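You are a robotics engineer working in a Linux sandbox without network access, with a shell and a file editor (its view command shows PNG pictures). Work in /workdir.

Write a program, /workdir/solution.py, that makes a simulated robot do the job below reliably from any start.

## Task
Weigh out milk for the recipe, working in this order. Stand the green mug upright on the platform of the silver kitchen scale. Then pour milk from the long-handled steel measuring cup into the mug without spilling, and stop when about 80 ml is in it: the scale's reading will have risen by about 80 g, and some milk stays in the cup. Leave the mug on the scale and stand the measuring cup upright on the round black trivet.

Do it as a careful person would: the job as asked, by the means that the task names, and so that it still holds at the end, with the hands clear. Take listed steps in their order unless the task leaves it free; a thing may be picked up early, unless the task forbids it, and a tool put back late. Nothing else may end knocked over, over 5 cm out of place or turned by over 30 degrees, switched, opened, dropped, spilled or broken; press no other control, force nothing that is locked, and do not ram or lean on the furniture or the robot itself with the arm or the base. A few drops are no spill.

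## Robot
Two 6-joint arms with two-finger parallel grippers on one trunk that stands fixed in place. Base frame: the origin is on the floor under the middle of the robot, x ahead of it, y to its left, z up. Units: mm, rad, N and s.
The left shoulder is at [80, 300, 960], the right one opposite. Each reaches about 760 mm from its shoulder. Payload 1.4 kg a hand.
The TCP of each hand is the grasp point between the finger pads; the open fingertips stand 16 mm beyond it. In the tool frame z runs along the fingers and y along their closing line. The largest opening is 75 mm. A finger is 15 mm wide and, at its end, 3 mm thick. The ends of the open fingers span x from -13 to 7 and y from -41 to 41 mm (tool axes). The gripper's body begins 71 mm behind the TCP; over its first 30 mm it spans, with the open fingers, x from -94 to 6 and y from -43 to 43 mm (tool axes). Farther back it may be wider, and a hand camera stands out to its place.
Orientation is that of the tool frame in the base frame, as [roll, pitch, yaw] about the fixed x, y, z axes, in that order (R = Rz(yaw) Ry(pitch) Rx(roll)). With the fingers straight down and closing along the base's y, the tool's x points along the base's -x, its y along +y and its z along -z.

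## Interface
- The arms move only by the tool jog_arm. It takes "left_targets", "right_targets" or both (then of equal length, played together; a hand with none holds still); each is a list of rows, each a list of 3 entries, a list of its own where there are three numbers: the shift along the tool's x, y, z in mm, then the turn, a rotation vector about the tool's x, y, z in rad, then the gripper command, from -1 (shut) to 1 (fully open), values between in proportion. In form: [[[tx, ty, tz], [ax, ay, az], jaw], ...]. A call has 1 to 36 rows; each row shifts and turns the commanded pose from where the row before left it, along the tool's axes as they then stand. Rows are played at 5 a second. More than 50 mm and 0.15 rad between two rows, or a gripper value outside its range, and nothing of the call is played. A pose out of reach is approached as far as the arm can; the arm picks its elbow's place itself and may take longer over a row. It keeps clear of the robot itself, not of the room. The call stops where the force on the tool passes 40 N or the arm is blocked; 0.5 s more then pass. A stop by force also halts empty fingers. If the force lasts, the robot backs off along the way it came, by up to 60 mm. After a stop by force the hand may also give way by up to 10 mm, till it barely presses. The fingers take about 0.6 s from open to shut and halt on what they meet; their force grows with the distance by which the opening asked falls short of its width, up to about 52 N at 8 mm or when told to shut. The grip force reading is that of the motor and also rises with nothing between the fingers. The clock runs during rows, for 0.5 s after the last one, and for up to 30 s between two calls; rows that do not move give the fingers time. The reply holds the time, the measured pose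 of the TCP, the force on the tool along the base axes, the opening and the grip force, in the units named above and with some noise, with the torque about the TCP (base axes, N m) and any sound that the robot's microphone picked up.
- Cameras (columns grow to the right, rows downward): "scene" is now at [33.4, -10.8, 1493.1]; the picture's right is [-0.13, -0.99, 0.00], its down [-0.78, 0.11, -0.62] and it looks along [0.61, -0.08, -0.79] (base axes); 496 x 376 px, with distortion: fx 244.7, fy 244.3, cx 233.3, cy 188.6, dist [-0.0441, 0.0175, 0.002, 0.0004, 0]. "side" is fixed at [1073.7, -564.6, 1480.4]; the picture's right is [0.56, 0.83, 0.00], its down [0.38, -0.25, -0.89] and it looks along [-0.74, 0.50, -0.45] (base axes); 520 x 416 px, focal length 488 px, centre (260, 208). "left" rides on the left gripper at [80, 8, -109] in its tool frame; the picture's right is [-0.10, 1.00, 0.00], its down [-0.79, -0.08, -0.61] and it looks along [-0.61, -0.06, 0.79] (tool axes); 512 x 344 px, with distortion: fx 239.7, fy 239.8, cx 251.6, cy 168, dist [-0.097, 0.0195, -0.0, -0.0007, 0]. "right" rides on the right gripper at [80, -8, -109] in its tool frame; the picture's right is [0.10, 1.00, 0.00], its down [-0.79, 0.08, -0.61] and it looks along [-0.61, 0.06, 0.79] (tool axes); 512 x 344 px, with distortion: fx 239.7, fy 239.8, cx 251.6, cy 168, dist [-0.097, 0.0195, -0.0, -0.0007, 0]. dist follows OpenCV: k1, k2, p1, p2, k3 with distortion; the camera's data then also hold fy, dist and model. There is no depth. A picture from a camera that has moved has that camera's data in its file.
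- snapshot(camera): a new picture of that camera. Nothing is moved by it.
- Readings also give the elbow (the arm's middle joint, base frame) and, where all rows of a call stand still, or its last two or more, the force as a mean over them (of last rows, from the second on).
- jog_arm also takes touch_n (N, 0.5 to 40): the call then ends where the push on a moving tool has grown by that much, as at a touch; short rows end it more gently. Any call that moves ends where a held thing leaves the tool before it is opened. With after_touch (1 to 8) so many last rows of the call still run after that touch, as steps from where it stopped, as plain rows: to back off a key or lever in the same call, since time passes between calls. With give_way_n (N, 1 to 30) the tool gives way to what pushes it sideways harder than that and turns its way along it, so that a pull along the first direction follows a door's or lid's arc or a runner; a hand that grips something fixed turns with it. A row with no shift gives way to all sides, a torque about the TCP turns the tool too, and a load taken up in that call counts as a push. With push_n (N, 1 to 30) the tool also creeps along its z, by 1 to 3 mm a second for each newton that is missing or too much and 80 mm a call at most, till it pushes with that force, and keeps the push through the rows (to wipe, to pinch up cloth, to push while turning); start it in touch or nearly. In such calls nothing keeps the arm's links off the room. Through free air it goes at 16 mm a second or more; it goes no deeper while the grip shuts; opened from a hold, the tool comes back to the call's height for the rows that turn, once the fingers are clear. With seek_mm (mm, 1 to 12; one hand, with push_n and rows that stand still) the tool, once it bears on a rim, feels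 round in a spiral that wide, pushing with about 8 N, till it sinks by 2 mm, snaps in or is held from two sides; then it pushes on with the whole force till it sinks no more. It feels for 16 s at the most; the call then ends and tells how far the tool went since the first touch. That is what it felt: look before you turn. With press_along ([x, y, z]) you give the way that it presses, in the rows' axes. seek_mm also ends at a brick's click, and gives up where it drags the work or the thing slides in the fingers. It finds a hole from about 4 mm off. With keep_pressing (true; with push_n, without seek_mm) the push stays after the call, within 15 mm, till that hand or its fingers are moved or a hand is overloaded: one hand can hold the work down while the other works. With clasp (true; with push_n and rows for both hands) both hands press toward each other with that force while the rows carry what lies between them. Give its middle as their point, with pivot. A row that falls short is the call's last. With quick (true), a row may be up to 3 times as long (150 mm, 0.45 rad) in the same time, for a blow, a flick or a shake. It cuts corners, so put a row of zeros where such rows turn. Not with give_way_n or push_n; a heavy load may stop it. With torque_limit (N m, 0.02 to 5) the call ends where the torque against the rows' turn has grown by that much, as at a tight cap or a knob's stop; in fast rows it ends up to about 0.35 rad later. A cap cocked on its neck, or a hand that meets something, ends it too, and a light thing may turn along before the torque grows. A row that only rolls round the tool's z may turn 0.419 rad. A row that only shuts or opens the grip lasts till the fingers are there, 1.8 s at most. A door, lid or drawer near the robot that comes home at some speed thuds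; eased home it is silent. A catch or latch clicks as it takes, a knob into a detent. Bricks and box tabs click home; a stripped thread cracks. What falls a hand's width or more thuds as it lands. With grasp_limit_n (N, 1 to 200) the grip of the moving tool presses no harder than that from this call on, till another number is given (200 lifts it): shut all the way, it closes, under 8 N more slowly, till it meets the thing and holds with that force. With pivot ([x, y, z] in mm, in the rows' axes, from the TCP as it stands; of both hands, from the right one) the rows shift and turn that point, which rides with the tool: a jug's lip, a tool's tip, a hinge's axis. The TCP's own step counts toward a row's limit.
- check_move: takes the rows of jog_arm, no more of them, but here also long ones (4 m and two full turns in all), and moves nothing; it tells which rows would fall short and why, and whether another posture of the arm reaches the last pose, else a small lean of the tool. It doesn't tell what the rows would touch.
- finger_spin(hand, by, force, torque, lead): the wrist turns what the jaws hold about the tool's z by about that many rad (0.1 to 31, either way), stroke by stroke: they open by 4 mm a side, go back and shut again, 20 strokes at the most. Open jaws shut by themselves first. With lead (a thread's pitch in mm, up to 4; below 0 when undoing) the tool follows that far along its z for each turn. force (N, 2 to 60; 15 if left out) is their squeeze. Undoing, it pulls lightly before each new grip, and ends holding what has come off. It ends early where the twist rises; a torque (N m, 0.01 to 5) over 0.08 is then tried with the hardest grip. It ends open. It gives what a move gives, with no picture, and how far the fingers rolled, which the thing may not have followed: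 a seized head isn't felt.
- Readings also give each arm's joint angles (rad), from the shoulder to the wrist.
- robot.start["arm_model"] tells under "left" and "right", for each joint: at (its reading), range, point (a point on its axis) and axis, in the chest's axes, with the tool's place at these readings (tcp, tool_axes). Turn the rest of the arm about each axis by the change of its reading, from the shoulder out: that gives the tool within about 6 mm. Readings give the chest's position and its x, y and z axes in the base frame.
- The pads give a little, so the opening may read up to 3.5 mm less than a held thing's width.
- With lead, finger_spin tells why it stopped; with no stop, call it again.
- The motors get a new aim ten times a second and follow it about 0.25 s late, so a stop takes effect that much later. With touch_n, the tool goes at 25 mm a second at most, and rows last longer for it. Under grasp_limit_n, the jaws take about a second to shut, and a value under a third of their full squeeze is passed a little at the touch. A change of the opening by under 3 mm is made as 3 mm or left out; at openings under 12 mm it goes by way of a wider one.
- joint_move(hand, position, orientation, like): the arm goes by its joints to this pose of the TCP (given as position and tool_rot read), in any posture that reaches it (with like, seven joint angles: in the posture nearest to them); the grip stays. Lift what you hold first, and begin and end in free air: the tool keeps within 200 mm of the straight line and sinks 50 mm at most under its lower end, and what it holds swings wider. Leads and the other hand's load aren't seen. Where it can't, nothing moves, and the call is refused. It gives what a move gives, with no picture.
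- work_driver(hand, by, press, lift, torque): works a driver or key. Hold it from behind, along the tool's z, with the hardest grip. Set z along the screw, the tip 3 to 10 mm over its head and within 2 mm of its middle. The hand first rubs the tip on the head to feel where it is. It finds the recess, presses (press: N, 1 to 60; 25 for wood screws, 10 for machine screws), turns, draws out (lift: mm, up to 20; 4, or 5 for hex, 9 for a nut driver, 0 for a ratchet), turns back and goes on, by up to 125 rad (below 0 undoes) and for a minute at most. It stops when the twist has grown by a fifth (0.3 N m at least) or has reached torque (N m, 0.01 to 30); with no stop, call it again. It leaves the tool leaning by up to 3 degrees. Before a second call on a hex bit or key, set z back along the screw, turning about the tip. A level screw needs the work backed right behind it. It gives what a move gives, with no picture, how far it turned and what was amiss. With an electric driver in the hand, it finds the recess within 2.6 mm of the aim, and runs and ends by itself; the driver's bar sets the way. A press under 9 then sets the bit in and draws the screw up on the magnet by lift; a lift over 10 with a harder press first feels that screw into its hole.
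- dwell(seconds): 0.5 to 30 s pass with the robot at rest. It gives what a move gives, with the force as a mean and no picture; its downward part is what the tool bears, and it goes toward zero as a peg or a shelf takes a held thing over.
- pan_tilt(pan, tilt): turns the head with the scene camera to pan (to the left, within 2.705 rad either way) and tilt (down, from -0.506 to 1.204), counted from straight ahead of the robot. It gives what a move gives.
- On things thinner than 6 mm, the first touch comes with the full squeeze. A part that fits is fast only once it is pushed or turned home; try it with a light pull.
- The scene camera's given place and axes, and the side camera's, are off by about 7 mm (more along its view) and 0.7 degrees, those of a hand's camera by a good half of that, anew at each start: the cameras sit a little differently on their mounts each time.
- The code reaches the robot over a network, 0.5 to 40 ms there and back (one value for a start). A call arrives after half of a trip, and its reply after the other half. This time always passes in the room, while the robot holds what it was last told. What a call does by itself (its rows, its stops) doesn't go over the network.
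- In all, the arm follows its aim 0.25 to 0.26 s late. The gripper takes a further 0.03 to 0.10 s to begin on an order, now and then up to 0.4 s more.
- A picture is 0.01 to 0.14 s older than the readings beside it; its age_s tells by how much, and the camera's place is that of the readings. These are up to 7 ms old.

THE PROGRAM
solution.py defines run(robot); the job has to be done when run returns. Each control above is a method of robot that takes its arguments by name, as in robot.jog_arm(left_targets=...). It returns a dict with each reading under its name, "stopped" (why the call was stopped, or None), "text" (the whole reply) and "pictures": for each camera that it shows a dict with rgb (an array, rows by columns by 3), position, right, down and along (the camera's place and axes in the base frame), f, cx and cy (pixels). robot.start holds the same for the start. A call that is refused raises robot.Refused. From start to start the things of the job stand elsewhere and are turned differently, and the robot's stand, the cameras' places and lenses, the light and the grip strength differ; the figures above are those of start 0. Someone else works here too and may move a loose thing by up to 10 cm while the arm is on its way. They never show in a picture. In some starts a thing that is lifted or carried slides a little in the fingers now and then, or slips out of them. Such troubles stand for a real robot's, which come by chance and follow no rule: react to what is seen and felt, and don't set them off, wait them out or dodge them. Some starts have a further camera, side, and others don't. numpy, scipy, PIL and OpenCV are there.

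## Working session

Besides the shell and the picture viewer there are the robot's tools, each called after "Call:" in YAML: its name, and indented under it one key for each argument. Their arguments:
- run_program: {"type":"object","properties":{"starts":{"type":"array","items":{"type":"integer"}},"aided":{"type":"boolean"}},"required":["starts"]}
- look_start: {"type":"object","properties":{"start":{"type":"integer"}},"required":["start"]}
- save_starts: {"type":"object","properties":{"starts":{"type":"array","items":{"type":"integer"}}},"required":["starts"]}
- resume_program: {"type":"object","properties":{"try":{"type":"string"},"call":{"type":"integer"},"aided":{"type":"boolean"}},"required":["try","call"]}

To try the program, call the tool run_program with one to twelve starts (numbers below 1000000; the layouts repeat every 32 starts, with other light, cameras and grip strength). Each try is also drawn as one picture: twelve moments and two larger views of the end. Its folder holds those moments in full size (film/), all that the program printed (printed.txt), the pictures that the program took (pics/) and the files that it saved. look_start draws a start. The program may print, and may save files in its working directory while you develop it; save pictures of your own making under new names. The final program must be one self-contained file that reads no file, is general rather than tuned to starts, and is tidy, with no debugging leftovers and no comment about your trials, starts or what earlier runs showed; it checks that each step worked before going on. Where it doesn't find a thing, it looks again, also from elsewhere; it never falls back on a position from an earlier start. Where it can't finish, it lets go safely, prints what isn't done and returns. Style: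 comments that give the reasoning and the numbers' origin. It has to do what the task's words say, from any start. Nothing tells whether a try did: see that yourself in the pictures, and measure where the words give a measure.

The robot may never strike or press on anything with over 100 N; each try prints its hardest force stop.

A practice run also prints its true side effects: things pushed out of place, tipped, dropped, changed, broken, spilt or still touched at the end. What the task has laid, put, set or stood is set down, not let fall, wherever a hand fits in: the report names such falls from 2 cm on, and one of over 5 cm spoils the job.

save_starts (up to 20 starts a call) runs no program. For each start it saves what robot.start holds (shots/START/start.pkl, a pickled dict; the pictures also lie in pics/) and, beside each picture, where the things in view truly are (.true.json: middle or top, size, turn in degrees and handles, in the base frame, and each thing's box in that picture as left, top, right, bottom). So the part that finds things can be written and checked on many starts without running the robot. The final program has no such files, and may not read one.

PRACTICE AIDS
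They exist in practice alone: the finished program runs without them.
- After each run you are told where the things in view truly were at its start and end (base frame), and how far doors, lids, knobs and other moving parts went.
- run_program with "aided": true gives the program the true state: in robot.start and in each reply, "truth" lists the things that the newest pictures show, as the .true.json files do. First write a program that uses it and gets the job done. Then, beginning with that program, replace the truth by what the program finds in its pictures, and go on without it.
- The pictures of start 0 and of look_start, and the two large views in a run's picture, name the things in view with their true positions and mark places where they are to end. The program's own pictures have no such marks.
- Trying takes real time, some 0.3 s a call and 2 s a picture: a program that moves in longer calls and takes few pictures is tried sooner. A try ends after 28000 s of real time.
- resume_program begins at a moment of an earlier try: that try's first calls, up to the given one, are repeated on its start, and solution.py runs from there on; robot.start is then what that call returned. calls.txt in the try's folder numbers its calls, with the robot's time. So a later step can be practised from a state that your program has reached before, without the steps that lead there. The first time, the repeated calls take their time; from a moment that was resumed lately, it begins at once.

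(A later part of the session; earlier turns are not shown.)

```bash
mkdir -p /workdir/dev; cd /workdir; cat > dev/summ.py <<'E'
import pickle, json, glob, numpy as np, sys
for i in range(32):
    s=pickle.load(open(f'shots/{i}/start.pkl','rb'))
    T={}
    for f in glob.glob(f'shots/{i}/pics/*.true.json'):
        for t in json.load(open(f))['things']:
            T[t['name']+('_top' if 'top' in t else '')]=t
    print(i, list(s['pictures']), 'L',s['left_position'],'R',s['right_position'], 'chest',s['chest position'],'cam',s['pictures']['scene']['position'], s['head pan, tilt'], s['pictures']['scene']['f'], s['pictures']['scene']['rgb'].shape, s['pictures']['left']['f'])
    for k,t in T.items():
        if k=='trivet_top': continue
        print('    ',k,t.get('centre',t.get('top')),t.get('size'),t.get('yaw'),t.get('handles',''))
E
python3 dev/summ.py
```

```text
0 ['scene', 'right', 'left', 'side'] L [305.6, 300.0, 1032.6] R [237.2, -463.0, 1034.9] chest [-0.0, -0.0, 960.0] cam [  33.4  -10.8 1493.1] [-0.134, 0.906] 244.7 (376, 496, 3) 239.7
     mug [422.0, -239.0, 947.0] [116.0, 78.0, 95.0] -71.0 [[439.0, -290.0, 955.0]]
     kitchen scale pan_top [588.0, -50.0, 918.0] [146.0, 140.0] -90.0 
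     measuring cup [659.0, 73.0, 926.0] [165.0, 78.0, 52.0] -90.0 [[659.0, 24.0, 950.0]]
     trivet [430.0, 196.0, 909.0] [180.0, 180.0, 18.0] 146.0 
     crumb tub [722.0, 375.0, 926.0] [202.0, 216.0, 52.0] -73.0 
     kitchen scale tare button [484.0, -105.0, 919.0] None None [[484.0, -105.0, 921.0]]
1 ['scene', 'right', 'left', 'side'] L [290.5, 377.1, 890.5] R [375.5, -407.5, 885.8] chest [0.0, -0.0, 959.9] cam [  31.6    4.8 1490.1] [0.061, 0.944] 238.9 (376, 496, 3) 239.7
     mug [483.0, -186.0, 947.0] [116.0, 78.0, 95.0] 17.0 [[534.0, -169.0, 955.0]]
     kitchen scale pan_top [588.0, 0.0, 918.0] [146.0, 140.0] -90.0 
     measuring cup [659.0, 123.0, 926.0] [165.0, 78.0, 52.0] -90.0 [[659.0, 74.0, 950.0]]
     trivet [449.0, 315.0, 909.0] [180.0, 180.0, 18.0] -35.0 
     top right drawer unit drawer [559.0, -150.0, 781.0] None None [[312.0, -150.0, 797.0]]
     kitchen scale tare button [484.0, -55.0, 919.0] None None [[484.0, -55.0, 921.0]]
     second right drawer unit drawer [559.0, -150.0, 637.0] None None [[312.0, -150.0, 653.0]]
     right base cupboard door [359.0, 251.0, 511.0] None None [[312.0, 414.0, 747.0]]
     crumb tub [722.0, 425.0, 926.0] [202.0, 216.0, 52.0] -73.0 
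2 ['scene', 'right', 'left', 'side'] L [306.4, 300.0, 1033.1] R [236.4, -463.2, 1034.4] chest [-0.2, -0.1, 960.1] cam [  32.8  -13.7 1492.9] [-0.173, 0.909] 251.5 (376, 496, 3) 239.7
     mug [535.0, -306.0, 947.0] [116.0, 78.0, 95.0] -148.0 [[490.0, -334.0, 955.0]]
     kitchen scale pan_top [588.0, -100.0, 918.0] [146.0, 140.0] -90.0 
     measuring cup [659.0, 23.0, 926.0] [165.0, 78.0, 52.0] -90.0 [[659.0, -26.0, 950.0]]
     trivet [426.0, 190.0, 909.0] [180.0, 180.0, 18.0] 103.0 
     kitchen scale tare button [484.0, -155.0, 919.0] None None [[484.0, -155.0, 921.0]]
     crumb tub [722.0, 325.0, 926.0] [202.0, 216.0, 52.0] -73.0 
3 ['scene', 'right', 'left', 'side'] L [307.8, 300.3, 884.8] R [306.2, -300.2, 884.3] chest [-0.0, 0.1, 960.0] cam [  45.9  -19.7 1510.5] [-0.211, 0.684] 224.7 (376, 496, 3) 239.7
     mug [595.0, -231.0, 947.0] [116.0, 78.0, 95.0] 131.0 [[560.0, -190.0, 955.0]]
     kitchen scale pan_top [638.0, -50.0, 918.0] [146.0, 140.0] -90.0 
     measuring cup [709.0, 73.0, 926.0] [165.0, 78.0, 52.0] -90.0 [[709.0, 24.0, 950.0]]
     trivet [525.0, 183.0, 909.0] [180.0, 180.0, 18.0] -85.0 
     kitchen scale tare button [534.0, -105.0, 919.0] None None [[534.0, -105.0, 921.0]]
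     top right drawer unit drawer [609.0, -200.0, 781.0] None None [[362.0, -200.0, 797.0]]
     right base cupboard door [409.0, 201.0, 511.0] None None [[362.0, 364.0, 747.0]]
     kitchen scale [620.0, -50.0, 909.0] [170.0, 220.0, 18.0] -90.0 
     second right drawer unit drawer [609.0, -200.0, 637.0] None None [[362.0, -200.0, 653.0]]
4 ['scene', 'right', 'left', 'side'] L [305.9, 299.5, 1032.8] R [237.1, -462.2, 1034.1] chest [0.0, 0.1, 960.1] cam [  33.1   -7.7 1492.1] [-0.098, 0.92] 238.5 (376, 496, 3) 239.7
     mug [503.0, -361.0, 947.0] [116.0, 78.0, 95.0] 34.0 [[548.0, -331.0, 955.0]]
     kitchen scale pan_top [588.0, -100.0, 918.0] [146.0, 140.0] -90.0 
     measuring cup [659.0, 23.0, 926.0] [165.0, 78.0, 52.0] -90.0 [[659.0, -26.0, 950.0]]
     trivet [429.0, 214.0, 909.0] [180.0, 180.0, 18.0] -167.0 
     kitchen scale tare button [484.0, -155.0, 919.0] None None [[484.0, -155.0, 921.0]]
     crumb tub [722.0, 325.0, 926.0] [202.0, 216.0, 52.0] -73.0 
5 ['scene', 'right', 'left', 'side'] L [306.5, 300.1, 1032.8] R [237.8, -461.2, 1033.8] chest [0.0, -0.0, 959.9] cam [  22.8   -9.3 1481.3] [-0.134, 1.065] 208.4 (376, 496, 3) 239.7
     mug [481.0, -274.0, 947.0] [116.0, 78.0, 95.0] 118.0 [[455.0, -227.0, 955.0]]
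     kitchen scale pan_top [588.0, -100.0, 918.0] [146.0, 140.0] -90.0 
     measuring cup [659.0, 23.0, 926.0] [165.0, 78.0, 52.0] -90.0 [[659.0, -26.0, 950.0]]
     trivet [423.0, 159.0, 909.0] [180.0, 180.0, 18.0] -39.0 
     kitchen scale tare button [484.0, -155.0, 919.0] None None [[484.0, -155.0, 921.0]]
     crumb tub [722.0, 325.0, 926.0] [202.0, 216.0, 52.0] -73.0 
6 ['scene', 'right', 'left', 'side'] L [306.0, 297.9, 885.6] R [302.8, -302.8, 884.5] chest [-0.1, 0.0, 960.0] cam [  46.   -14.2 1515.2] [-0.154, 0.653] 218.6 (376, 496, 3) 239.7
     mug [473.0, -280.0, 947.0] [116.0, 78.0, 95.0] 98.0 [[465.0, -227.0, 955.0]]
     kitchen scale pan_top [638.0, -100.0, 918.0] [146.0, 140.0] -90.0 
     measuring cup [709.0, 23.0, 926.0] [165.0, 78.0, 52.0] -90.0 [[709.0, -26.0, 950.0]]
     trivet [480.0, 167.0, 909.0] [180.0, 180.0, 18.0] -83.0 
     kitchen scale tare button [534.0, -155.0, 919.0] None None [[534.0, -155.0, 921.0]]
     top right drawer unit drawer [609.0, -250.0, 781.0] None None [[362.0, -250.0, 797.0]]
     kitchen scale [620.0, -100.0, 909.0] [170.0, 220.0, 18.0] -90.0 
     second right drawer unit drawer [609.0, -250.0, 637.0] None None [[362.0, -250.0, 653.0]]
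     right base cupboard door [409.0, 151.0, 511.0] None None [[362.0, 314.0, 747.0]]
7 ['scene', 'right', 'left', 'side'] L [306.1, 300.0, 1033.4] R [236.6, -462.8, 1034.3] chest [-0.1, -0.0, 960.1] cam [  41.    -6.5 1503.5] [-0.073, 0.784] 244.6 (376, 496, 3) 239.7
     mug [565.0, -266.0, 947.0] [116.0, 78.0, 95.0] 16.0 [[617.0, -252.0, 955.0]]
     kitchen scale pan_top [588.0, -50.0, 918.0] [146.0, 140.0] -90.0 
     measuring cup [659.0, 73.0, 926.0] [165.0, 78.0, 52.0] -90.0 [[659.0, 24.0, 950.0]]
     trivet [436.0, 242.0, 909.0] [180.0, 180.0, 18.0] 163.0 
     crumb tub [722.0, 375.0, 926.0] [202.0, 216.0, 52.0] -73.0 
8 ['scene', 'right', 'left', 'side'] L [306.2, 299.5, 1033.0] R [238.0, -462.4, 1034.3] chest [-0.1, -0.2, 959.9] cam [ 3.7400e+01 -1.4000e+00  1.4974e+03] [-0.016, 0.853] 231.9 (376, 496, 3) 239.7
     mug [499.0, -300.0, 947.0] [116.0, 78.0, 95.0] 95.0 [[494.0, -247.0, 955.0]]
     kitchen scale pan_top [588.0, -50.0, 918.0] [146.0, 140.0] -90.0 
     measuring cup [659.0, 73.0, 926.0] [165.0, 78.0, 52.0] -90.0 [[659.0, 24.0, 950.0]]
     trivet [416.0, 146.0, 909.0] [180.0, 180.0, 18.0] -175.0 
     crumb tub [722.0, 375.0, 926.0] [202.0, 216.0, 52.0] -73.0 
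     kitchen scale tare button [484.0, -105.0, 919.0] None None [[484.0, -105.0, 921.0]]
9 ['scene', 'right', 'left', 'side'] L [307.0, 302.3, 1032.8] R [238.1, -461.7, 1034.1] chest [-0.1, -0.0, 960.0] cam [  31.6    4.7 1490. ] [0.059, 0.944] 241.4 (376, 496, 3) 239.7
     mug [386.0, -253.0, 947.0] [116.0, 78.0, 95.0] 177.0 [[333.0, -251.0, 955.0]]
     kitchen scale pan_top [588.0, -50.0, 918.0] [146.0, 140.0] -90.0 
     measuring cup [659.0, 73.0, 926.0] [165.0, 78.0, 52.0] -90.0 [[659.0, 24.0, 950.0]]
     trivet [448.0, 181.0, 909.0] [180.0, 180.0, 18.0] -158.0 
     crumb tub [722.0, 375.0, 926.0] [202.0, 216.0, 52.0] -73.0 
     kitchen scale tare button [484.0, -105.0, 919.0] None None [[484.0, -105.0, 921.0]]
10 ['scene', 'right', 'left', 'side'] L [307.3, 300.5, 881.2] R [304.0, -299.8, 884.5] chest [-0.2, -0.1, 960.0] cam [  38.1    5.9 1498.9] [0.07, 0.836] 201.3 (376, 496, 3) 239.7
     mug [550.0, -336.0, 947.0] [116.0, 78.0, 95.0] 9.0 [[603.0, -328.0, 955.0]]
     kitchen scale pan_top [638.0, -100.0, 918.0] [146.0, 140.0] -90.0 
     measuring cup [709.0, 23.0, 926.0] [165.0, 78.0, 52.0] -90.0 [[709.0, -26.0, 950.0]]
     trivet [470.0, 192.0, 909.0] [180.0, 180.0, 18.0] -46.0 
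     kitchen scale tare button [534.0, -155.0, 919.0] None None [[534.0, -155.0, 921.0]]
     top right drawer unit drawer [609.0, -250.0, 781.0] None None [[362.0, -250.0, 797.0]]
     kitchen scale [620.0, -100.0, 909.0] [170.0, 220.0, 18.0] -90.0 
     second right drawer unit drawer [609.0, -250.0, 637.0] None None [[362.0, -250.0, 653.0]]
     right base cupboard door [409.0, 151.0, 511.0] None None [[362.0, 314.0, 747.0]]
11 ['scene', 'right', 'left', 'side'] L [306.0, 302.5, 884.1] R [305.4, -300.1, 884.1] chest [-0.2, 0.2, 960.0] cam [  32.2  -30.  1498. ] [-0.367, 0.846] 216.3 (376, 496, 3) 239.7
     mug [492.0, -288.0, 947.0] [116.0, 78.0, 95.0] -40.0 [[533.0, -323.0, 955.0]]
     kitchen scale pan_top [638.0, -100.0, 918.0] [146.0, 140.0] -90.0 
     measuring cup [709.0, 23.0, 926.0] [165.0, 78.0, 52.0] -90.0 [[709.0, -26.0, 950.0]]
     trivet [500.0, 121.0, 909.0] [180.0, 180.0, 18.0] -171.0 
     kitchen scale tare button [534.0, -155.0, 919.0] None None [[534.0, -155.0, 921.0]]
     top right drawer unit drawer [609.0, -250.0, 781.0] None None [[362.0, -250.0, 797.0]]
     kitchen scale [620.0, -100.0, 909.0] [170.0, 220.0, 18.0] -90.0 
     second right drawer unit drawer [609.0, -250.0, 637.0] None None [[362.0, -250.0, 653.0]]
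     right base cupboard door [409.0, 151.0, 511.0] None None [[362.0, 314.0, 747.0]]
12 ['scene', 'right', 'left', 'side'] L [305.6, 302.3, 884.9] R [302.6, -298.9, 884.7] chest [-0.0, 0.1, 960.0] cam [  38.8   -9.4 1500.4] [-0.112, 0.819] 211.9 (376, 496, 3) 239.7
     mug [578.0, -277.0, 947.0] [116.0, 78.0, 95.0] -81.0 [[586.0, -330.0, 955.0]]
     kitchen scale pan_top [638.0, -100.0, 918.0] [146.0, 140.0] -90.0 
     measuring cup [709.0, 23.0, 926.0] [165.0, 78.0, 52.0] -90.0 [[709.0, -26.0, 950.0]]
     kitchen scale tare button [534.0, -155.0, 919.0] None None [[534.0, -155.0, 921.0]]
     trivet [496.0, 103.0, 909.0] [180.0, 180.0, 18.0] 90.0 
     top right drawer unit drawer [609.0, -250.0, 781.0] None None [[362.0, -250.0, 797.0]]
     kitchen scale [620.0, -100.0, 909.0] [170.0, 220.0, 18.0] -90.0 
     second right drawer unit drawer [609.0, -250.0, 637.0] None None [[362.0, -250.0, 653.0]]
     right base cupboard door [409.0, 151.0, 511.0] None None [[362.0, 314.0, 747.0]]
13 ['scene', 'right', 'left', 'side'] L [236.6, 462.6, 1034.3] R [235.6, -458.7, 1034.8] chest [0.1, -0.0, 959.9] cam [  30.9  -12.1 1490.3] [-0.157, 0.942] 269.4 (376, 496, 3) 239.7
     mug [522.0, -343.0, 947.0] [116.0, 78.0, 95.0] 105.0 [[508.0, -291.0, 955.0]]
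     kitchen scale pan_top [588.0, -50.0, 918.0] [146.0, 140.0] -90.0 
     measuring cup [659.0, 73.0, 926.0] [165.0, 78.0, 52.0] -90.0 [[659.0, 24.0, 950.0]]
     trivet [424.0, 200.0, 909.0] [180.0, 180.0, 18.0] -9.0 
14 ['scene', 'right', 'left', 'side'] L [305.5, 300.1, 887.5] R [307.8, -299.8, 884.8] chest [-0.0, -0.0, 960.1] cam [  46.9   -9.4 1515.5] [-0.101, 0.649] 227.2 (376, 496, 3) 239.7
     mug [466.0, -226.0, 947.0] [116.0, 78.0, 95.0] 79.0 [[477.0, -174.0, 955.0]]
     kitchen scale pan_top [638.0, -50.0, 918.0] [146.0, 140.0] -90.0 
     measuring cup [709.0, 73.0, 926.0] [165.0, 78.0, 52.0] -90.0 [[709.0, 24.0, 950.0]]
     trivet [496.0, 227.0, 909.0] [180.0, 180.0, 18.0] 175.0 
     kitchen scale tare button [534.0, -105.0, 919.0] None None [[534.0, -105.0, 921.0]]
     top right drawer unit drawer [609.0, -200.0, 781.0] None None [[362.0, -200.0, 797.0]]
     kitchen scale [620.0, -50.0, 909.0] [170.0, 220.0, 18.0] -90.0 
     second right drawer unit drawer [609.0, -200.0, 637.0] None None [[362.0, -200.0, 653.0]]
     right base cupboard door [409.0, 201.0, 511.0] None None [[362.0, 364.0, 747.0]]
15 ['scene', 'right', 'left', 'side'] L [306.4, 299.9, 885.1] R [306.5, -302.4, 884.7] chest [-0.2, 0.1, 959.8] cam [  31.7   -1.8 1489.9] [-0.023, 0.946] 230.2 (376, 496, 3) 239.7
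     mug [569.0, -312.0, 947.0] [116.0, 78.0, 95.0] 140.0 [[528.0, -277.0, 955.0]]
     kitchen scale pan_top [638.0, -100.0, 918.0] [146.0, 140.0] -90.0 
     measuring cup [709.0, 23.0, 926.0] [165.0, 78.0, 52.0] -90.0 [[709.0, -26.0, 950.0]]
     trivet [469.0, 215.0, 909.0] [180.0, 180.0, 18.0] -123.0 
     kitchen scale tare button [534.0, -155.0, 919.0] None None [[534.0, -155.0, 921.0]]
     top right drawer unit drawer [609.0, -250.0, 781.0] None None [[362.0, -250.0, 797.0]]
     kitchen scale [620.0, -100.0, 909.0] [170.0, 220.0, 18.0] -90.0 
     second right drawer unit drawer [609.0, -250.0, 637.0] None None [[362.0, -250.0, 653.0]]
     right base cupboard door [409.0, 151.0, 511.0] None None [[362.0, 314.0, 747.0]]
16 ['scene', 'right', 'left', 'side'] L [236.7, 462.8, 1034.4] R [380.6, -408.9, 885.9] chest [0.0, 0.1, 960.0] cam [  33.2    1.6 1491.8] [0.019, 0.923] 212.7 (376, 496, 3) 239.7
     mug [536.0, -238.0, 947.0] [116.0, 78.0, 95.0] 176.0 [[483.0, -234.0, 955.0]]
     kitchen scale pan_top [588.0, 50.0, 918.0] [146.0, 140.0] -90.0 
     measuring cup [659.0, 173.0, 926.0] [165.0, 78.0, 52.0] -90.0 [[659.0, 124.0, 950.0]]
     trivet [443.0, 321.0, 909.0] [180.0, 180.0, 18.0] 24.0 
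     top right drawer unit drawer [559.0, -100.0, 781.0] None None [[312.0, -100.0, 797.0]]
     kitchen scale tare button [484.0, -5.0, 919.0] None None [[484.0, -5.0, 921.0]]
     second right drawer unit drawer [559.0, -100.0, 637.0] None None [[312.0, -100.0, 653.0]]
17 ['scene', 'right', 'left', 'side'] L [303.3, 300.0, 1032.4] R [237.9, -461.5, 1034.1] chest [-0.0, -0.0, 959.9] cam [  22.9  -20.4 1483.6] [-0.288, 1.031] 223.2 (376, 496, 3) 239.7
     mug [396.0, -221.0, 947.0] [116.0, 78.0, 95.0] 112.0 [[376.0, -172.0, 955.0]]
     kitchen scale pan_top [588.0, -50.0, 918.0] [146.0, 140.0] -90.0 
     measuring cup [659.0, 73.0, 926.0] [165.0, 78.0, 52.0] -90.0 [[659.0, 24.0, 950.0]]
     trivet [431.0, 182.0, 909.0] [180.0, 180.0, 18.0] -84.0 
     crumb tub [722.0, 375.0, 926.0] [202.0, 216.0, 52.0] -73.0 
18 ['scene', 'right', 'left', 'side'] L [305.9, 301.9, 1033.2] R [237.8, -461.6, 1034.1] chest [0.2, -0.1, 960.0] cam [  26.4  -12.  1485.1] [-0.164, 1.011] 256.8 (376, 496, 3) 239.7
     mug [476.0, -336.0, 947.0] [116.0, 78.0, 95.0] -63.0 [[501.0, -384.0, 955.0]]
     kitchen scale pan_top [588.0, -50.0, 918.0] [146.0, 140.0] -90.0 
     measuring cup [659.0, 73.0, 926.0] [165.0, 78.0, 52.0] -90.0 [[659.0, 24.0, 950.0]]
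     trivet [457.0, 217.0, 909.0] [180.0, 180.0, 18.0] 168.0 
     crumb tub [722.0, 375.0, 926.0] [202.0, 216.0, 52.0] -73.0 
     kitchen scale tare button [484.0, -105.0, 919.0] None None [[484.0, -105.0, 921.0]]
19 ['scene', 'right', 'left', 'side'] L [306.4, 299.0, 884.4] R [305.9, -298.2, 884.4] chest [0.2, 0.1, 960.0] cam [  37.2   13.9 1499. ] [0.166, 0.834] 205.8 (376, 496, 3) 239.7
     mug [449.0, -174.0, 947.0] [116.0, 78.0, 95.0] 99.0 [[441.0, -121.0, 955.0]]
     kitchen scale pan_top [638.0, -50.0, 918.0] [146.0, 140.0] -90.0 
     measuring cup [709.0, 73.0, 926.0] [165.0, 78.0, 52.0] -90.0 [[709.0, 24.0, 950.0]]
     trivet [498.0, 184.0, 909.0] [180.0, 180.0, 18.0] 22.0 
     kitchen scale tare button [534.0, -105.0, 919.0] None None [[534.0, -105.0, 921.0]]
     top right drawer unit drawer [609.0, -200.0, 781.0] None None [[362.0, -200.0, 797.0]]
     right base cupboard door [409.0, 201.0, 511.0] None None [[362.0, 364.0, 747.0]]
     kitchen scale [620.0, -50.0, 909.0] [170.0, 220.0, 18.0] -90.0 
     second right drawer unit drawer [609.0, -200.0, 637.0] None None [[362.0, -200.0, 653.0]]
20 ['scene', 'right', 'left', 'side'] L [302.8, 300.6, 1032.4] R [237.2, -463.8, 1035.0] chest [0.2, 0.2, 960.1] cam [  40.6   13.2 1504.2] [0.152, 0.775] 225.2 (376, 496, 3) 239.7
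     mug [535.0, -193.0, 947.0] [116.0, 78.0, 95.0] 177.0 [[482.0, -191.0, 955.0]]
     kitchen scale pan_top [588.0, -50.0, 918.0] [146.0, 140.0] -90.0 
     measuring cup [659.0, 73.0, 926.0] [165.0, 78.0, 52.0] -90.0 [[659.0, 24.0, 950.0]]
     trivet [473.0, 152.0, 909.0] [180.0, 180.0, 18.0] 175.0 
     crumb tub [722.0, 375.0, 926.0] [202.0, 216.0, 52.0] -73.0 
     kitchen scale tare button [484.0, -105.0, 919.0] None None [[484.0, -105.0, 921.0]]
21 ['scene', 'right', 'left', 'side'] L [306.0, 300.2, 1032.8] R [236.9, -463.4, 1034.8] chest [-0.1, 0.1, 960.0] cam [  40.1   -1.6 1501.6] [-0.019, 0.805] 224.8 (376, 496, 3) 239.7
     mug [504.0, -340.0, 947.0] [116.0, 78.0, 95.0] 100.0 [[494.0, -288.0, 955.0]]
     kitchen scale pan_top [588.0, -50.0, 918.0] [146.0, 140.0] -90.0 
     measuring cup [659.0, 73.0, 926.0] [165.0, 78.0, 52.0] -90.0 [[659.0, 24.0, 950.0]]
     trivet [468.0, 218.0, 909.0] [180.0, 180.0, 18.0] 90.0 
     crumb tub [722.0, 375.0, 926.0] [202.0, 216.0, 52.0] -73.0 
     kitchen scale tare button [484.0, -105.0, 919.0] None None [[484.0, -105.0, 921.0]]
22 ['scene', 'right', 'left', 'side'] L [306.0, 300.6, 1033.0] R [238.5, -461.5, 1034.2] chest [-0.3, -0.1, 959.8] cam [  43.     2.8 1506.7] [0.031, 0.747] 255.5 (376, 496, 3) 239.7
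     mug [423.0, -243.0, 947.0] [116.0, 78.0, 95.0] 99.0 [[415.0, -190.0, 955.0]]
     kitchen scale pan_top [588.0, -50.0, 918.0] [146.0, 140.0] -90.0 
     measuring cup [659.0, 73.0, 926.0] [165.0, 78.0, 52.0] -90.0 [[659.0, 24.0, 950.0]]
     trivet [467.0, 269.0, 909.0] [180.0, 180.0, 18.0] -176.0 
     crumb tub [722.0, 375.0, 926.0] [202.0, 216.0, 52.0] -73.0 
     kitchen scale tare button [484.0, -105.0, 919.0] None None [[484.0, -105.0, 921.0]]
23 ['scene', 'right', 'left', 'side'] L [305.5, 298.6, 1033.7] R [236.3, -462.5, 1034.0] chest [0.3, 0.1, 960.0] cam [  26.5  -24.7 1488.7] [-0.328, 0.963] 233.1 (376, 496, 3) 239.7
     mug [520.0, -359.0, 947.0] [116.0, 78.0, 95.0] 50.0 [[554.0, -318.0, 955.0]]
     kitchen scale pan_top [588.0, -100.0, 918.0] [146.0, 140.0] -90.0 
     measuring cup [659.0, 23.0, 926.0] [165.0, 78.0, 52.0] -90.0 [[659.0, -26.0, 950.0]]
     trivet [474.0, 109.0, 909.0] [180.0, 180.0, 18.0] 84.0 
     kitchen scale tare button [484.0, -155.0, 919.0] None None [[484.0, -155.0, 921.0]]
     crumb tub [722.0, 325.0, 926.0] [202.0, 216.0, 52.0] -73.0 
24 ['scene', 'right', 'left', 'side'] L [302.3, 302.2, 885.3] R [306.9, -297.8, 884.5] chest [-0.1, -0.0, 960.0] cam [  29.9  -11.9 1488.9] [-0.155, 0.96] 222.6 (376, 496, 3) 239.7
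     mug [519.0, -268.0, 947.0] [116.0, 78.0, 95.0] -165.0 [[467.0, -281.0, 955.0]]
     kitchen scale pan_top [638.0, -100.0, 918.0] [146.0, 140.0] -90.0 
     measuring cup [709.0, 23.0, 926.0] [165.0, 78.0, 52.0] -90.0 [[709.0, -26.0, 950.0]]
     trivet [524.0, 162.0, 909.0] [180.0, 180.0, 18.0] 96.0 
     kitchen scale tare button [534.0, -155.0, 919.0] None None [[534.0, -155.0, 921.0]]
     top right drawer unit drawer [609.0, -250.0, 781.0] None None [[362.0, -250.0, 797.0]]
     kitchen scale [620.0, -100.0, 909.0] [170.0, 220.0, 18.0] -90.0 
     second right drawer unit drawer [609.0, -250.0, 637.0] None None [[362.0, -250.0, 653.0]]
     right base cupboard door [409.0, 151.0, 511.0] None None [[362.0, 314.0, 747.0]]
25 ['scene', 'right', 'left', 'side'] L [306.3, 300.7, 1031.3] R [242.0, -464.6, 1034.0] chest [-0.1, -0.1, 960.0] cam [  27.3   -4.1 1485.2] [-0.058, 1.009] 245.4 (376, 496, 3) 239.7
     mug [405.0, -245.0, 947.0] [116.0, 78.0, 95.0] -106.0 [[390.0, -297.0, 955.0]]
     kitchen scale pan_top [588.0, -50.0, 918.0] [146.0, 140.0] -90.0 
     measuring cup [659.0, 73.0, 926.0] [165.0, 78.0, 52.0] -90.0 [[659.0, 24.0, 950.0]]
     trivet [471.0, 195.0, 909.0] [180.0, 180.0, 18.0] -171.0 
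     kitchen scale tare button [484.0, -105.0, 919.0] None None [[484.0, -105.0, 921.0]]
     crumb tub [722.0, 375.0, 926.0] [202.0, 216.0, 52.0] -73.0 
26 ['scene', 'right', 'left', 'side'] L [298.0, 243.8, 1033.9] R [238.6, -461.8, 1034.6] chest [-0.1, 0.2, 960.2] cam [  24.9  -24.3 1486.8] [-0.332, 0.988] 226.6 (376, 496, 3) 239.7
     mug [519.0, -388.0, 947.0] [116.0, 78.0, 95.0] -52.0 [[552.0, -430.0, 955.0]]
     kitchen scale pan_top [588.0, -100.0, 918.0] [146.0, 140.0] -90.0 
     measuring cup [659.0, 23.0, 926.0] [165.0, 78.0, 52.0] -90.0 [[659.0, -26.0, 950.0]]
     trivet [470.0, 155.0, 909.0] [180.0, 180.0, 18.0] -1.0 
     kitchen scale tare button [484.0, -155.0, 919.0] None None [[484.0, -155.0, 921.0]]
     crumb tub [722.0, 325.0, 926.0] [202.0, 216.0, 52.0] -73.0 
27 ['scene', 'right', 'left', 'side'] L [305.7, 300.5, 1032.3] R [237.8, -462.3, 1034.5] chest [-0.0, -0.1, 960.1] cam [  32.5    2.5 1491.1] [0.033, 0.932] 240.2 (376, 496, 3) 239.7
     mug [410.0, -250.0, 947.0] [116.0, 78.0, 95.0] 84.0 [[415.0, -197.0, 955.0]]
     kitchen scale pan_top [588.0, -50.0, 918.0] [146.0, 140.0] -90.0 
     measuring cup [659.0, 73.0, 926.0] [165.0, 78.0, 52.0] -90.0 [[659.0, 24.0, 950.0]]
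     trivet [416.0, 198.0, 909.0] [180.0, 180.0, 18.0] -153.0 
     crumb tub [722.0, 375.0, 926.0] [202.0, 216.0, 52.0] -73.0 
     kitchen scale tare button [484.0, -105.0, 919.0] None None [[484.0, -105.0, 921.0]]
28 ['scene', 'right', 'left', 'side'] L [305.1, 299.1, 1033.4] R [236.0, -463.3, 1034.8] chest [-0.1, 0.2, 959.9] cam [  31.5    3.1 1489.9] [0.04, 0.948] 247.8 (376, 496, 3) 239.7
     mug [492.0, -274.0, 947.0] [116.0, 78.0, 95.0] -166.0 [[440.0, -288.0, 955.0]]
     kitchen scale pan_top [588.0, -50.0, 918.0] [146.0, 140.0] -90.0 
     measuring cup [659.0, 73.0, 926.0] [165.0, 78.0, 52.0] -90.0 [[659.0, 24.0, 950.0]]
     trivet [429.0, 185.0, 909.0] [180.0, 180.0, 18.0] -153.0 
     crumb tub [722.0, 375.0, 926.0] [202.0, 216.0, 52.0] -73.0 
     kitchen scale tare button [484.0, -105.0, 919.0] None None [[484.0, -105.0, 921.0]]
29 ['scene', 'right', 'left', 'side'] L [306.0, 300.1, 1033.0] R [235.9, -459.3, 1034.0] chest [-0.2, -0.0, 960.0] cam [  38.1  -16.4 1500.9] [-0.194, 0.812] 208.9 (376, 496, 3) 239.7
     mug [537.0, -343.0, 947.0] [116.0, 78.0, 95.0] -126.0 [[505.0, -386.0, 955.0]]
     kitchen scale pan_top [588.0, -50.0, 918.0] [146.0, 140.0] -90.0 
     measuring cup [659.0, 73.0, 926.0] [165.0, 78.0, 52.0] -90.0 [[659.0, 24.0, 950.0]]
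     trivet [428.0, 254.0, 909.0] [180.0, 180.0, 18.0] -165.0 
     crumb tub [722.0, 375.0, 926.0] [202.0, 216.0, 52.0] -73.0 
30 ['scene', 'right', 'left', 'side'] L [237.4, 463.2, 1034.5] R [397.2, -302.7, 884.3] chest [-0.1, -0.2, 959.9] cam [  34.8   17.7 1496.5] [0.216, 0.866] 277.1 (376, 496, 3) 239.7
     mug [562.0, -93.0, 947.0] [116.0, 78.0, 95.0] 42.0 [[602.0, -57.0, 955.0]]
     kitchen scale pan_top [588.0, 150.0, 918.0] [146.0, 140.0] -90.0 
     measuring cup [659.0, 273.0, 926.0] [165.0, 78.0, 52.0] -90.0 [[659.0, 224.0, 950.0]]
     trivet [444.0, 355.0, 909.0] [180.0, 180.0, 18.0] 97.0 
     top right drawer unit drawer [559.0, 0.0, 781.0] None None [[312.0, 0.0, 797.0]]
     kitchen scale tare button [484.0, 95.0, 919.0] None None [[484.0, 95.0, 921.0]]
     second right drawer unit drawer [559.0, 0.0, 637.0] None None [[312.0, 0.0, 653.0]]
31 ['scene', 'right', 'left', 'side'] L [305.9, 302.2, 1033.0] R [236.6, -462.5, 1034.5] chest [-0.0, 0.1, 960.0] cam [  45.1    2.4 1510.6] [0.026, 0.703] 235.7 (376, 496, 3) 239.7
     mug [528.0, -280.0, 947.0] [116.0, 78.0, 95.0] 10.0 [[580.0, -271.0, 955.0]]
     kitchen scale pan_top [588.0, -50.0, 918.0] [146.0, 140.0] -90.0 
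     measuring cup [659.0, 73.0, 926.0] [165.0, 78.0, 52.0] -90.0 [[659.0, 24.0, 950.0]]
     trivet [461.0, 202.0, 909.0] [180.0, 180.0, 18.0] 8.0 
     crumb tub [722.0, 375.0, 926.0] [202.0, 216.0, 52.0] -73.0 
```

```bash
cd /workdir; cat > dev/mont.py <<'E'
import pickle, numpy as np, cv2, sys
cam=sys.argv[1]; ids=[int(a) for a in sys.argv[3:]]
ims=[]
for i in ids:
    s=pickle.load(open(f'shots/{i}/start.pkl','rb'))
    if cam not in s['pictures']: continue
    im=s['pictures'][cam]['rgb'][:,:,::-1].copy()
    cv2.putText(im,str(i),(5,20),0,0.7,(0,0,255),2)
    ims.append(im)
H=max(i.shape[0] for i in ims);W=max(i.shape[1] for i in ims)
ims=[np.pad(i,((0,H-i.shape[0]),(0,W-i.shape[1]),(0,0))) for i in ims]
while len(ims)%3: ims.append(np.zeros_like(ims[0]))
cv2.imwrite(sys.argv[2],np.vstack([np.hstack(ims[k:k+3]) for k in range(0,len(ims),3)]))
E
python3 dev/mont.py scene dev/m0.png 0 1 2 3 4 5 6 7 8;python3 dev/mont.py scene dev/m1.png 9 10 11 12 13 14 15 16 17; python3 dev/mont.py scene dev/m2.png 18 19 20 21 22 23 24 25 26;  python3 dev/mont.py scene dev/m3.png 27 28 29 30 31
```

```text
(no output)
```

View /workdir/dev/m0.png

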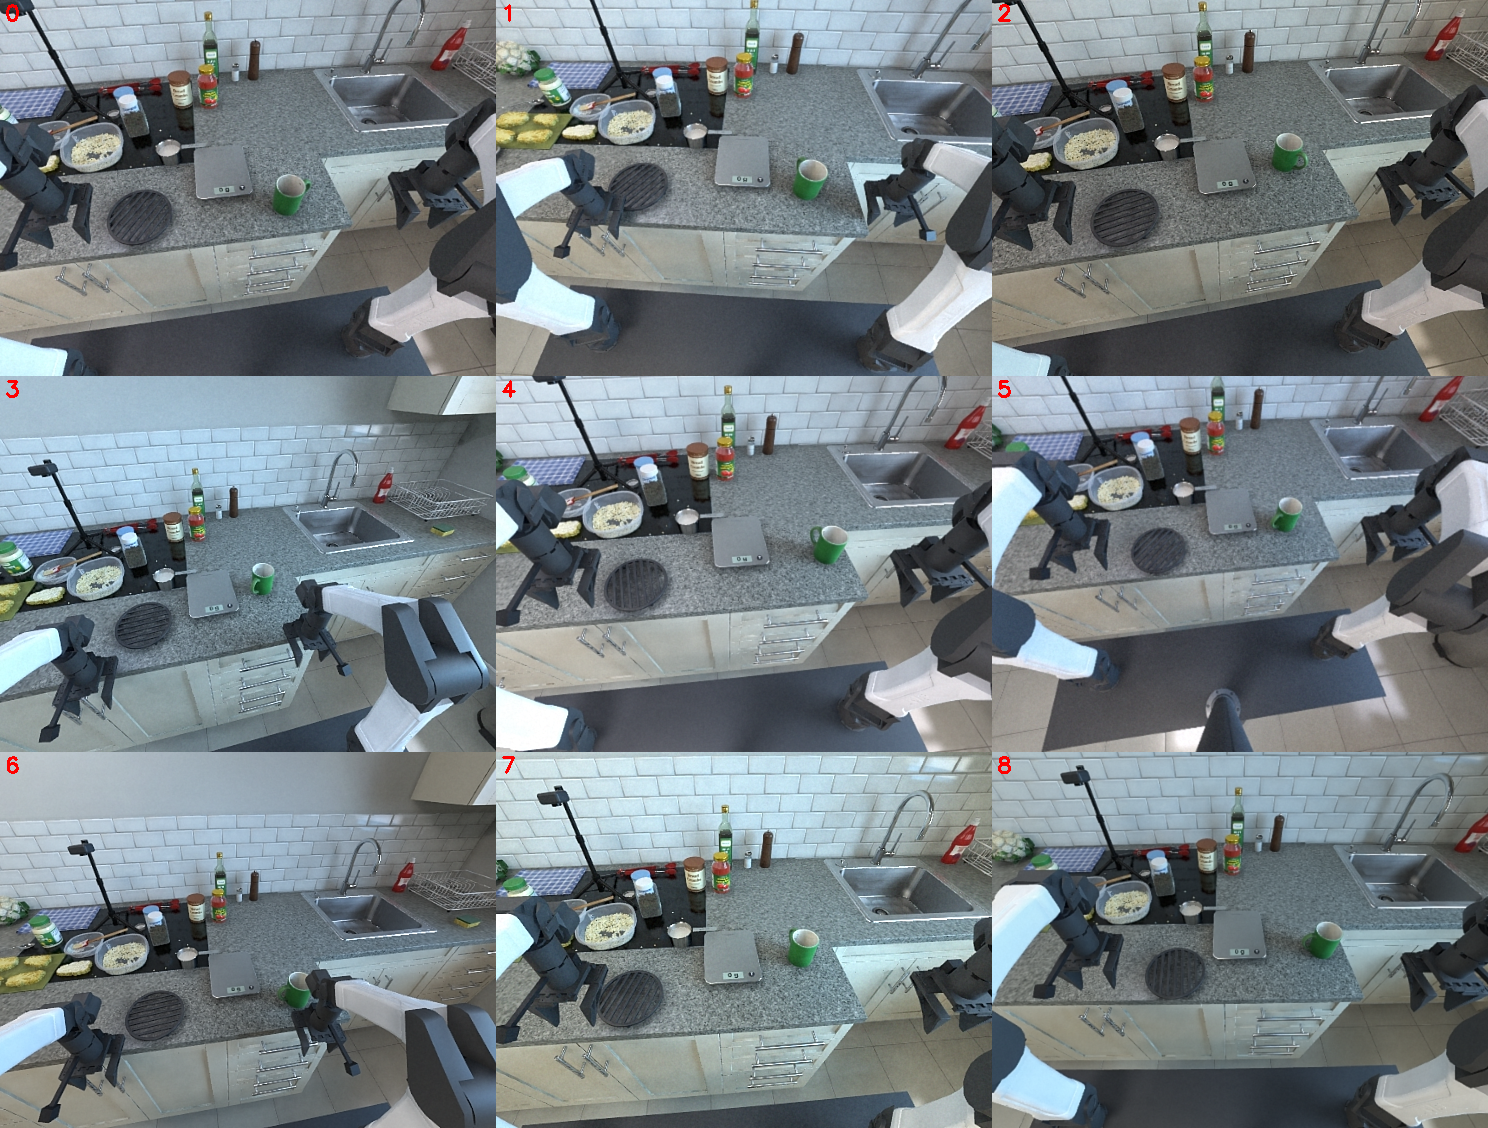

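```bash
cd /workdir; python3 -c "
import pickle, cv2, numpy as np
s=pickle.load(open('shots/13/start.pkl','rb'))
im=s['pictures']['scene']['rgb'][:,:,::-1]
a=cv2.resize(im[60:260,90:350],None,fx=5,fy=5,interpolation=cv2.INTER_CUBIC)
cv2.imwrite('dev/a.png',a)
"; python3 dev/mont.py side dev/m1.png 0 1 2 3 4 5 6 7 8
```

```text
(no output)
```

View /workdir/dev/a.png

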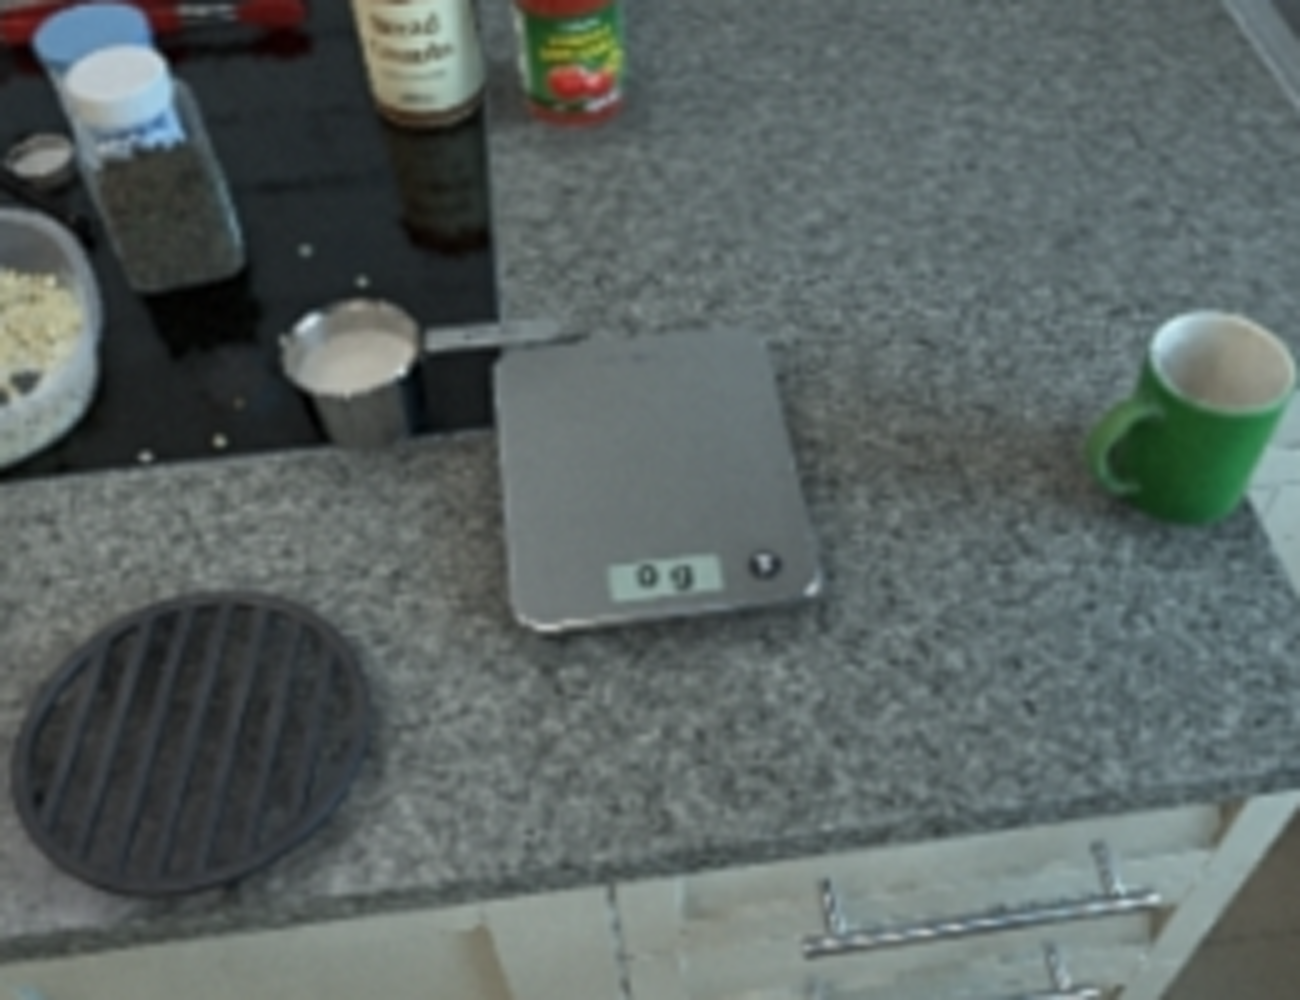

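View /workdir/dev/m1.png

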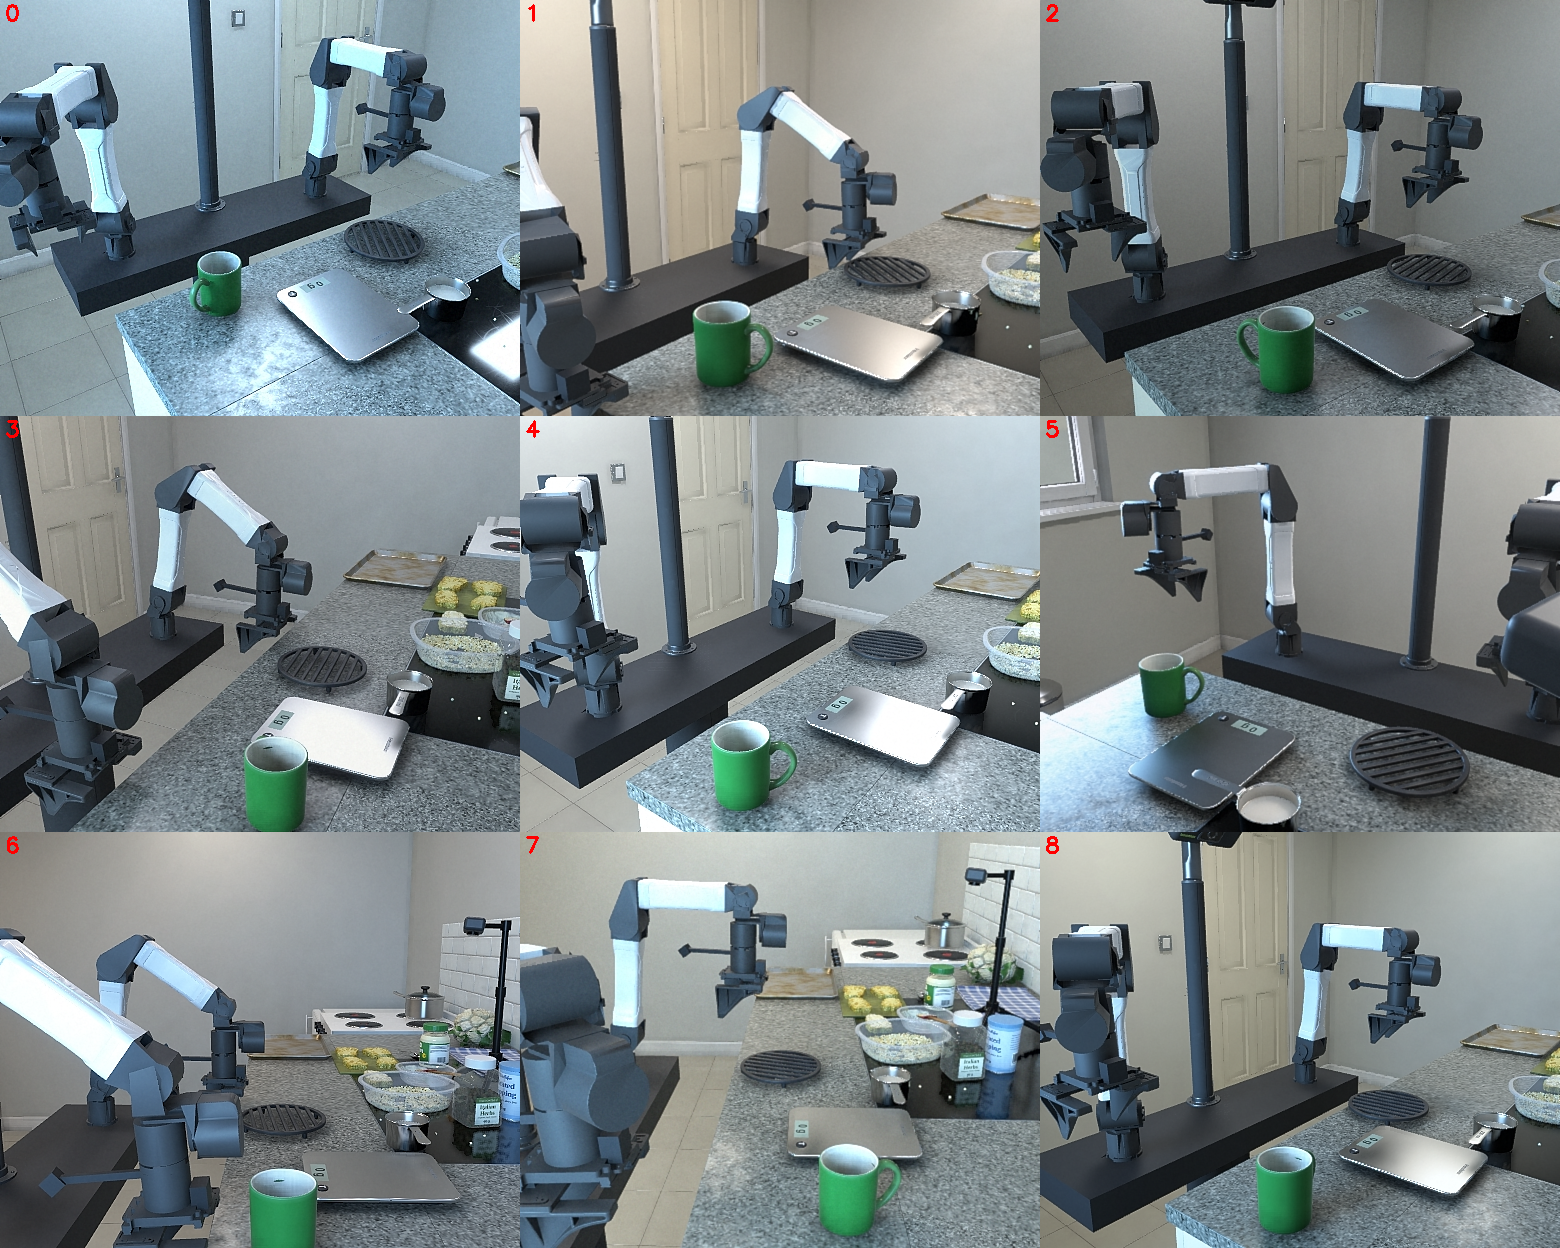

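```bash
cd /workdir; cat > dev/kin.py <<'E'
import numpy as np, pickle
from scipy.spatial.transform import Rotation as Rot
def rotv(v): return Rot.from_rotvec(v).as_matrix()
def rpy(a): return Rot.from_euler('xyz',a).as_matrix()
class Arm:
    def __init__(s,start,hand):
        m=start['arm_model'][hand]; idx=[0,1,3,4,5,6]
        s.chest=np.array(start['chest position'])
        s.at=np.array(m['at'])[idx]; s.axis=np.array(m['axis'])[idx]; s.axis/=np.linalg.norm(s.axis,axis=1)[:,None]
        s.point=np.array(m['point'])[idx]+s.chest; s.range=np.array(m['range'])[idx]
        s.tcp=np.array(m['tcp'])+s.chest; s.R0=Rot.from_matrix(np.array(m['tool_axes']).T).as_matrix()
    def fk(s,q,full=False):
        R=np.eye(3); t=np.zeros(3); ax=[];pt=[]
        for i in range(6):
            ax.append(R@s.axis[i]); pt.append(R@s.point[i]+t)
            Ri=rotv(s.axis[i]*(q[i]-s.at[i]))
            t=t+R@(s.point[i]-Ri@s.point[i]); R=R@Ri
        p=R@s.tcp+t; Rt=R@s.R0
        if full: return p,Rt,np.array(ax),np.array(pt)
        return p,Rt
    def ik(s,p,R,q0=None,it=60):
        q=np.array(s.at if q0 is None else q0,float)
        for _ in range(it):
            pp,RR,ax,pt=s.fk(q,True)
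            e=np.r_[p-pp,200*Rot.from_matrix(R@RR.T).as_rotvec()]
            if np.linalg.norm(e)<0.05: break
            J=np.vstack([np.cross(ax,pp-pt).T,200*ax.T])
            dq=np.linalg.solve(J.T@J+25*np.eye(6),J.T@e)
            dq*=min(1,0.3/np.abs(dq).max())
            q=np.clip(q+dq,s.range[:,0],s.range[:,1])
        return q,np.linalg.norm(e)
def tool(yaw,tilt,roll):
    """yaw: heading; tilt: from straight down toward heading; roll about tool z (deg)"""
    R0=np.diag([-1.,1,-1])
    return rotv([0,0,np.radians(yaw)])@rotv([0,-np.radians(tilt),0])@R0@rotv([0,0,np.radians(roll)])
if __name__=='__main__':
    np.set_printoptions(precision=2,suppress=True)
    s=pickle.load(open('shots/0/start.pkl','rb'))
    for i in (0,3,13,30):
        s=pickle.load(open(f'shots/{i}/start.pkl','rb'))
        for h in ('left','right'):
            A=Arm(s,h); print(i,h,A.fk(np.array([0,0,1.5,1.5,1.57,0]))[0], s['arm_model'][h]['range'][0])
    L=Arm(s,'left')
    for roll in (90,-90):
        R=tool(0,90,roll); print(roll,R.T)
        for yaw in (0,-10,-20,-30,-40):
          for tilt in (90,80,70):
            q,e=L.ik(np.array([709,5,950.]),tool(yaw,tilt,roll)); print(yaw,tilt,q,round(e,1))
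E
python3 dev/kin.py
```

```text
0 left [ 310.52  299.85 1057.07] [-2.58309, 3.01942]
0 right [ 310.48 -299.89 1057.1 ] [-2.58309, 3.01942]
3 left [ 310.55  299.99 1057.17] [-2.58309, 3.01942]
3 right [ 310.6  -299.76 1057.06] [-2.58309, 3.01942]
13 left [ 310.63  299.84 1056.97] [-2.58309, 3.01942]
13 right [ 310.59 -299.87 1056.98] [-2.58309, 3.01942]
30 left [ 310.37  299.67 1056.95] [-2.58309, 3.01942]
30 right [ 310.41 -300.09 1056.94] [-2.58309, 3.01942]
90 [[-0.  1. -0.]
 [ 0.  0.  1.]
 [ 1.  0. -0.]]
0 90 [ 0.61  1.32  0.8  -0.55  2.18 -1.57] 0.0
0 80 [ 0.61  1.26  0.73 -0.21  2.17 -1.45] 0.0
0 70 [ 0.6   1.39  0.3   0.29  2.13 -1.34] 0.0
-10 90 [ 0.57  1.2   1.04 -0.67  1.97 -1.57] 0.0
-10 80 [ 0.57  1.13  1.   -0.37  1.96 -1.5 ] 0.0
-10 70 [ 0.57  1.14  0.82 -0.01  1.94 -1.43] 0.0
-20 90 [ 0.53  1.13  1.19 -0.75  1.75 -1.57] 0.0
-20 80 [ 0.53  1.06  1.15 -0.46  1.75 -1.54] 0.0
-20 70 [ 0.53  1.05  1.   -0.12  1.74 -1.51] 0.0
-30 90 [ 0.48  1.09  1.27 -0.79  1.52 -1.57] 0.0
-30 80 [ 0.48  1.02  1.23 -0.5   1.53 -1.58] 0.0
-30 70 [ 0.48  1.    1.09 -0.17  1.53 -1.59] 0.0
-40 90 [ 0.42  1.08  1.29 -0.8   1.29 -1.57] 0.0
-40 80 [ 0.42  1.01  1.25 -0.51  1.3  -1.62] 0.0
-40 70 [ 0.43  0.98  1.12 -0.17  1.32 -1.67] 0.0
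-90 [[-0. -1. -0.]
 [-0.  0. -1.]
 [ 1.  0. -0.]]
0 90 [ 0.48  1.09  1.26 -0.79  2.05  1.57] 0.0
0 80 [ 0.48  1.02  1.23 -0.48  2.04  1.66] 0.0
0 70 [ 0.47  1.    1.09 -0.13  2.01  1.74] 0.0
-10 90 [ 0.42  1.08  1.29 -0.8   1.82  1.57] 0.0
-10 80 [ 0.42  1.01  1.25 -0.51  1.82  1.61] 0.0
-10 70 [ 0.42  0.98  1.12 -0.18  1.8   1.66] 0.0
-20 90 [ 0.37  1.1   1.26 -0.78  1.59  1.57] 0.0
-20 80 [ 0.37  1.02  1.22 -0.5   1.59  1.57] 0.0
-20 70 [ 0.37  1.    1.09 -0.17  1.59  1.58] 0.0
-30 90 [ 0.32  1.14  1.17 -0.74  1.37  1.57] 0.0
-30 80 [ 0.32  1.07  1.13 -0.45  1.37  1.53] 0.0
-30 70 [ 0.32  1.06  0.99 -0.11  1.38  1.5 ] 0.0
-40 90 [ 0.27  1.21  1.02 -0.66  1.15  1.57] 0.0
-40 80 [ 0.28  1.14  0.97 -0.36  1.15  1.49] 0.0
-40 70 [0.28 1.15 0.79 0.01 1.18 1.42] 0.0
```

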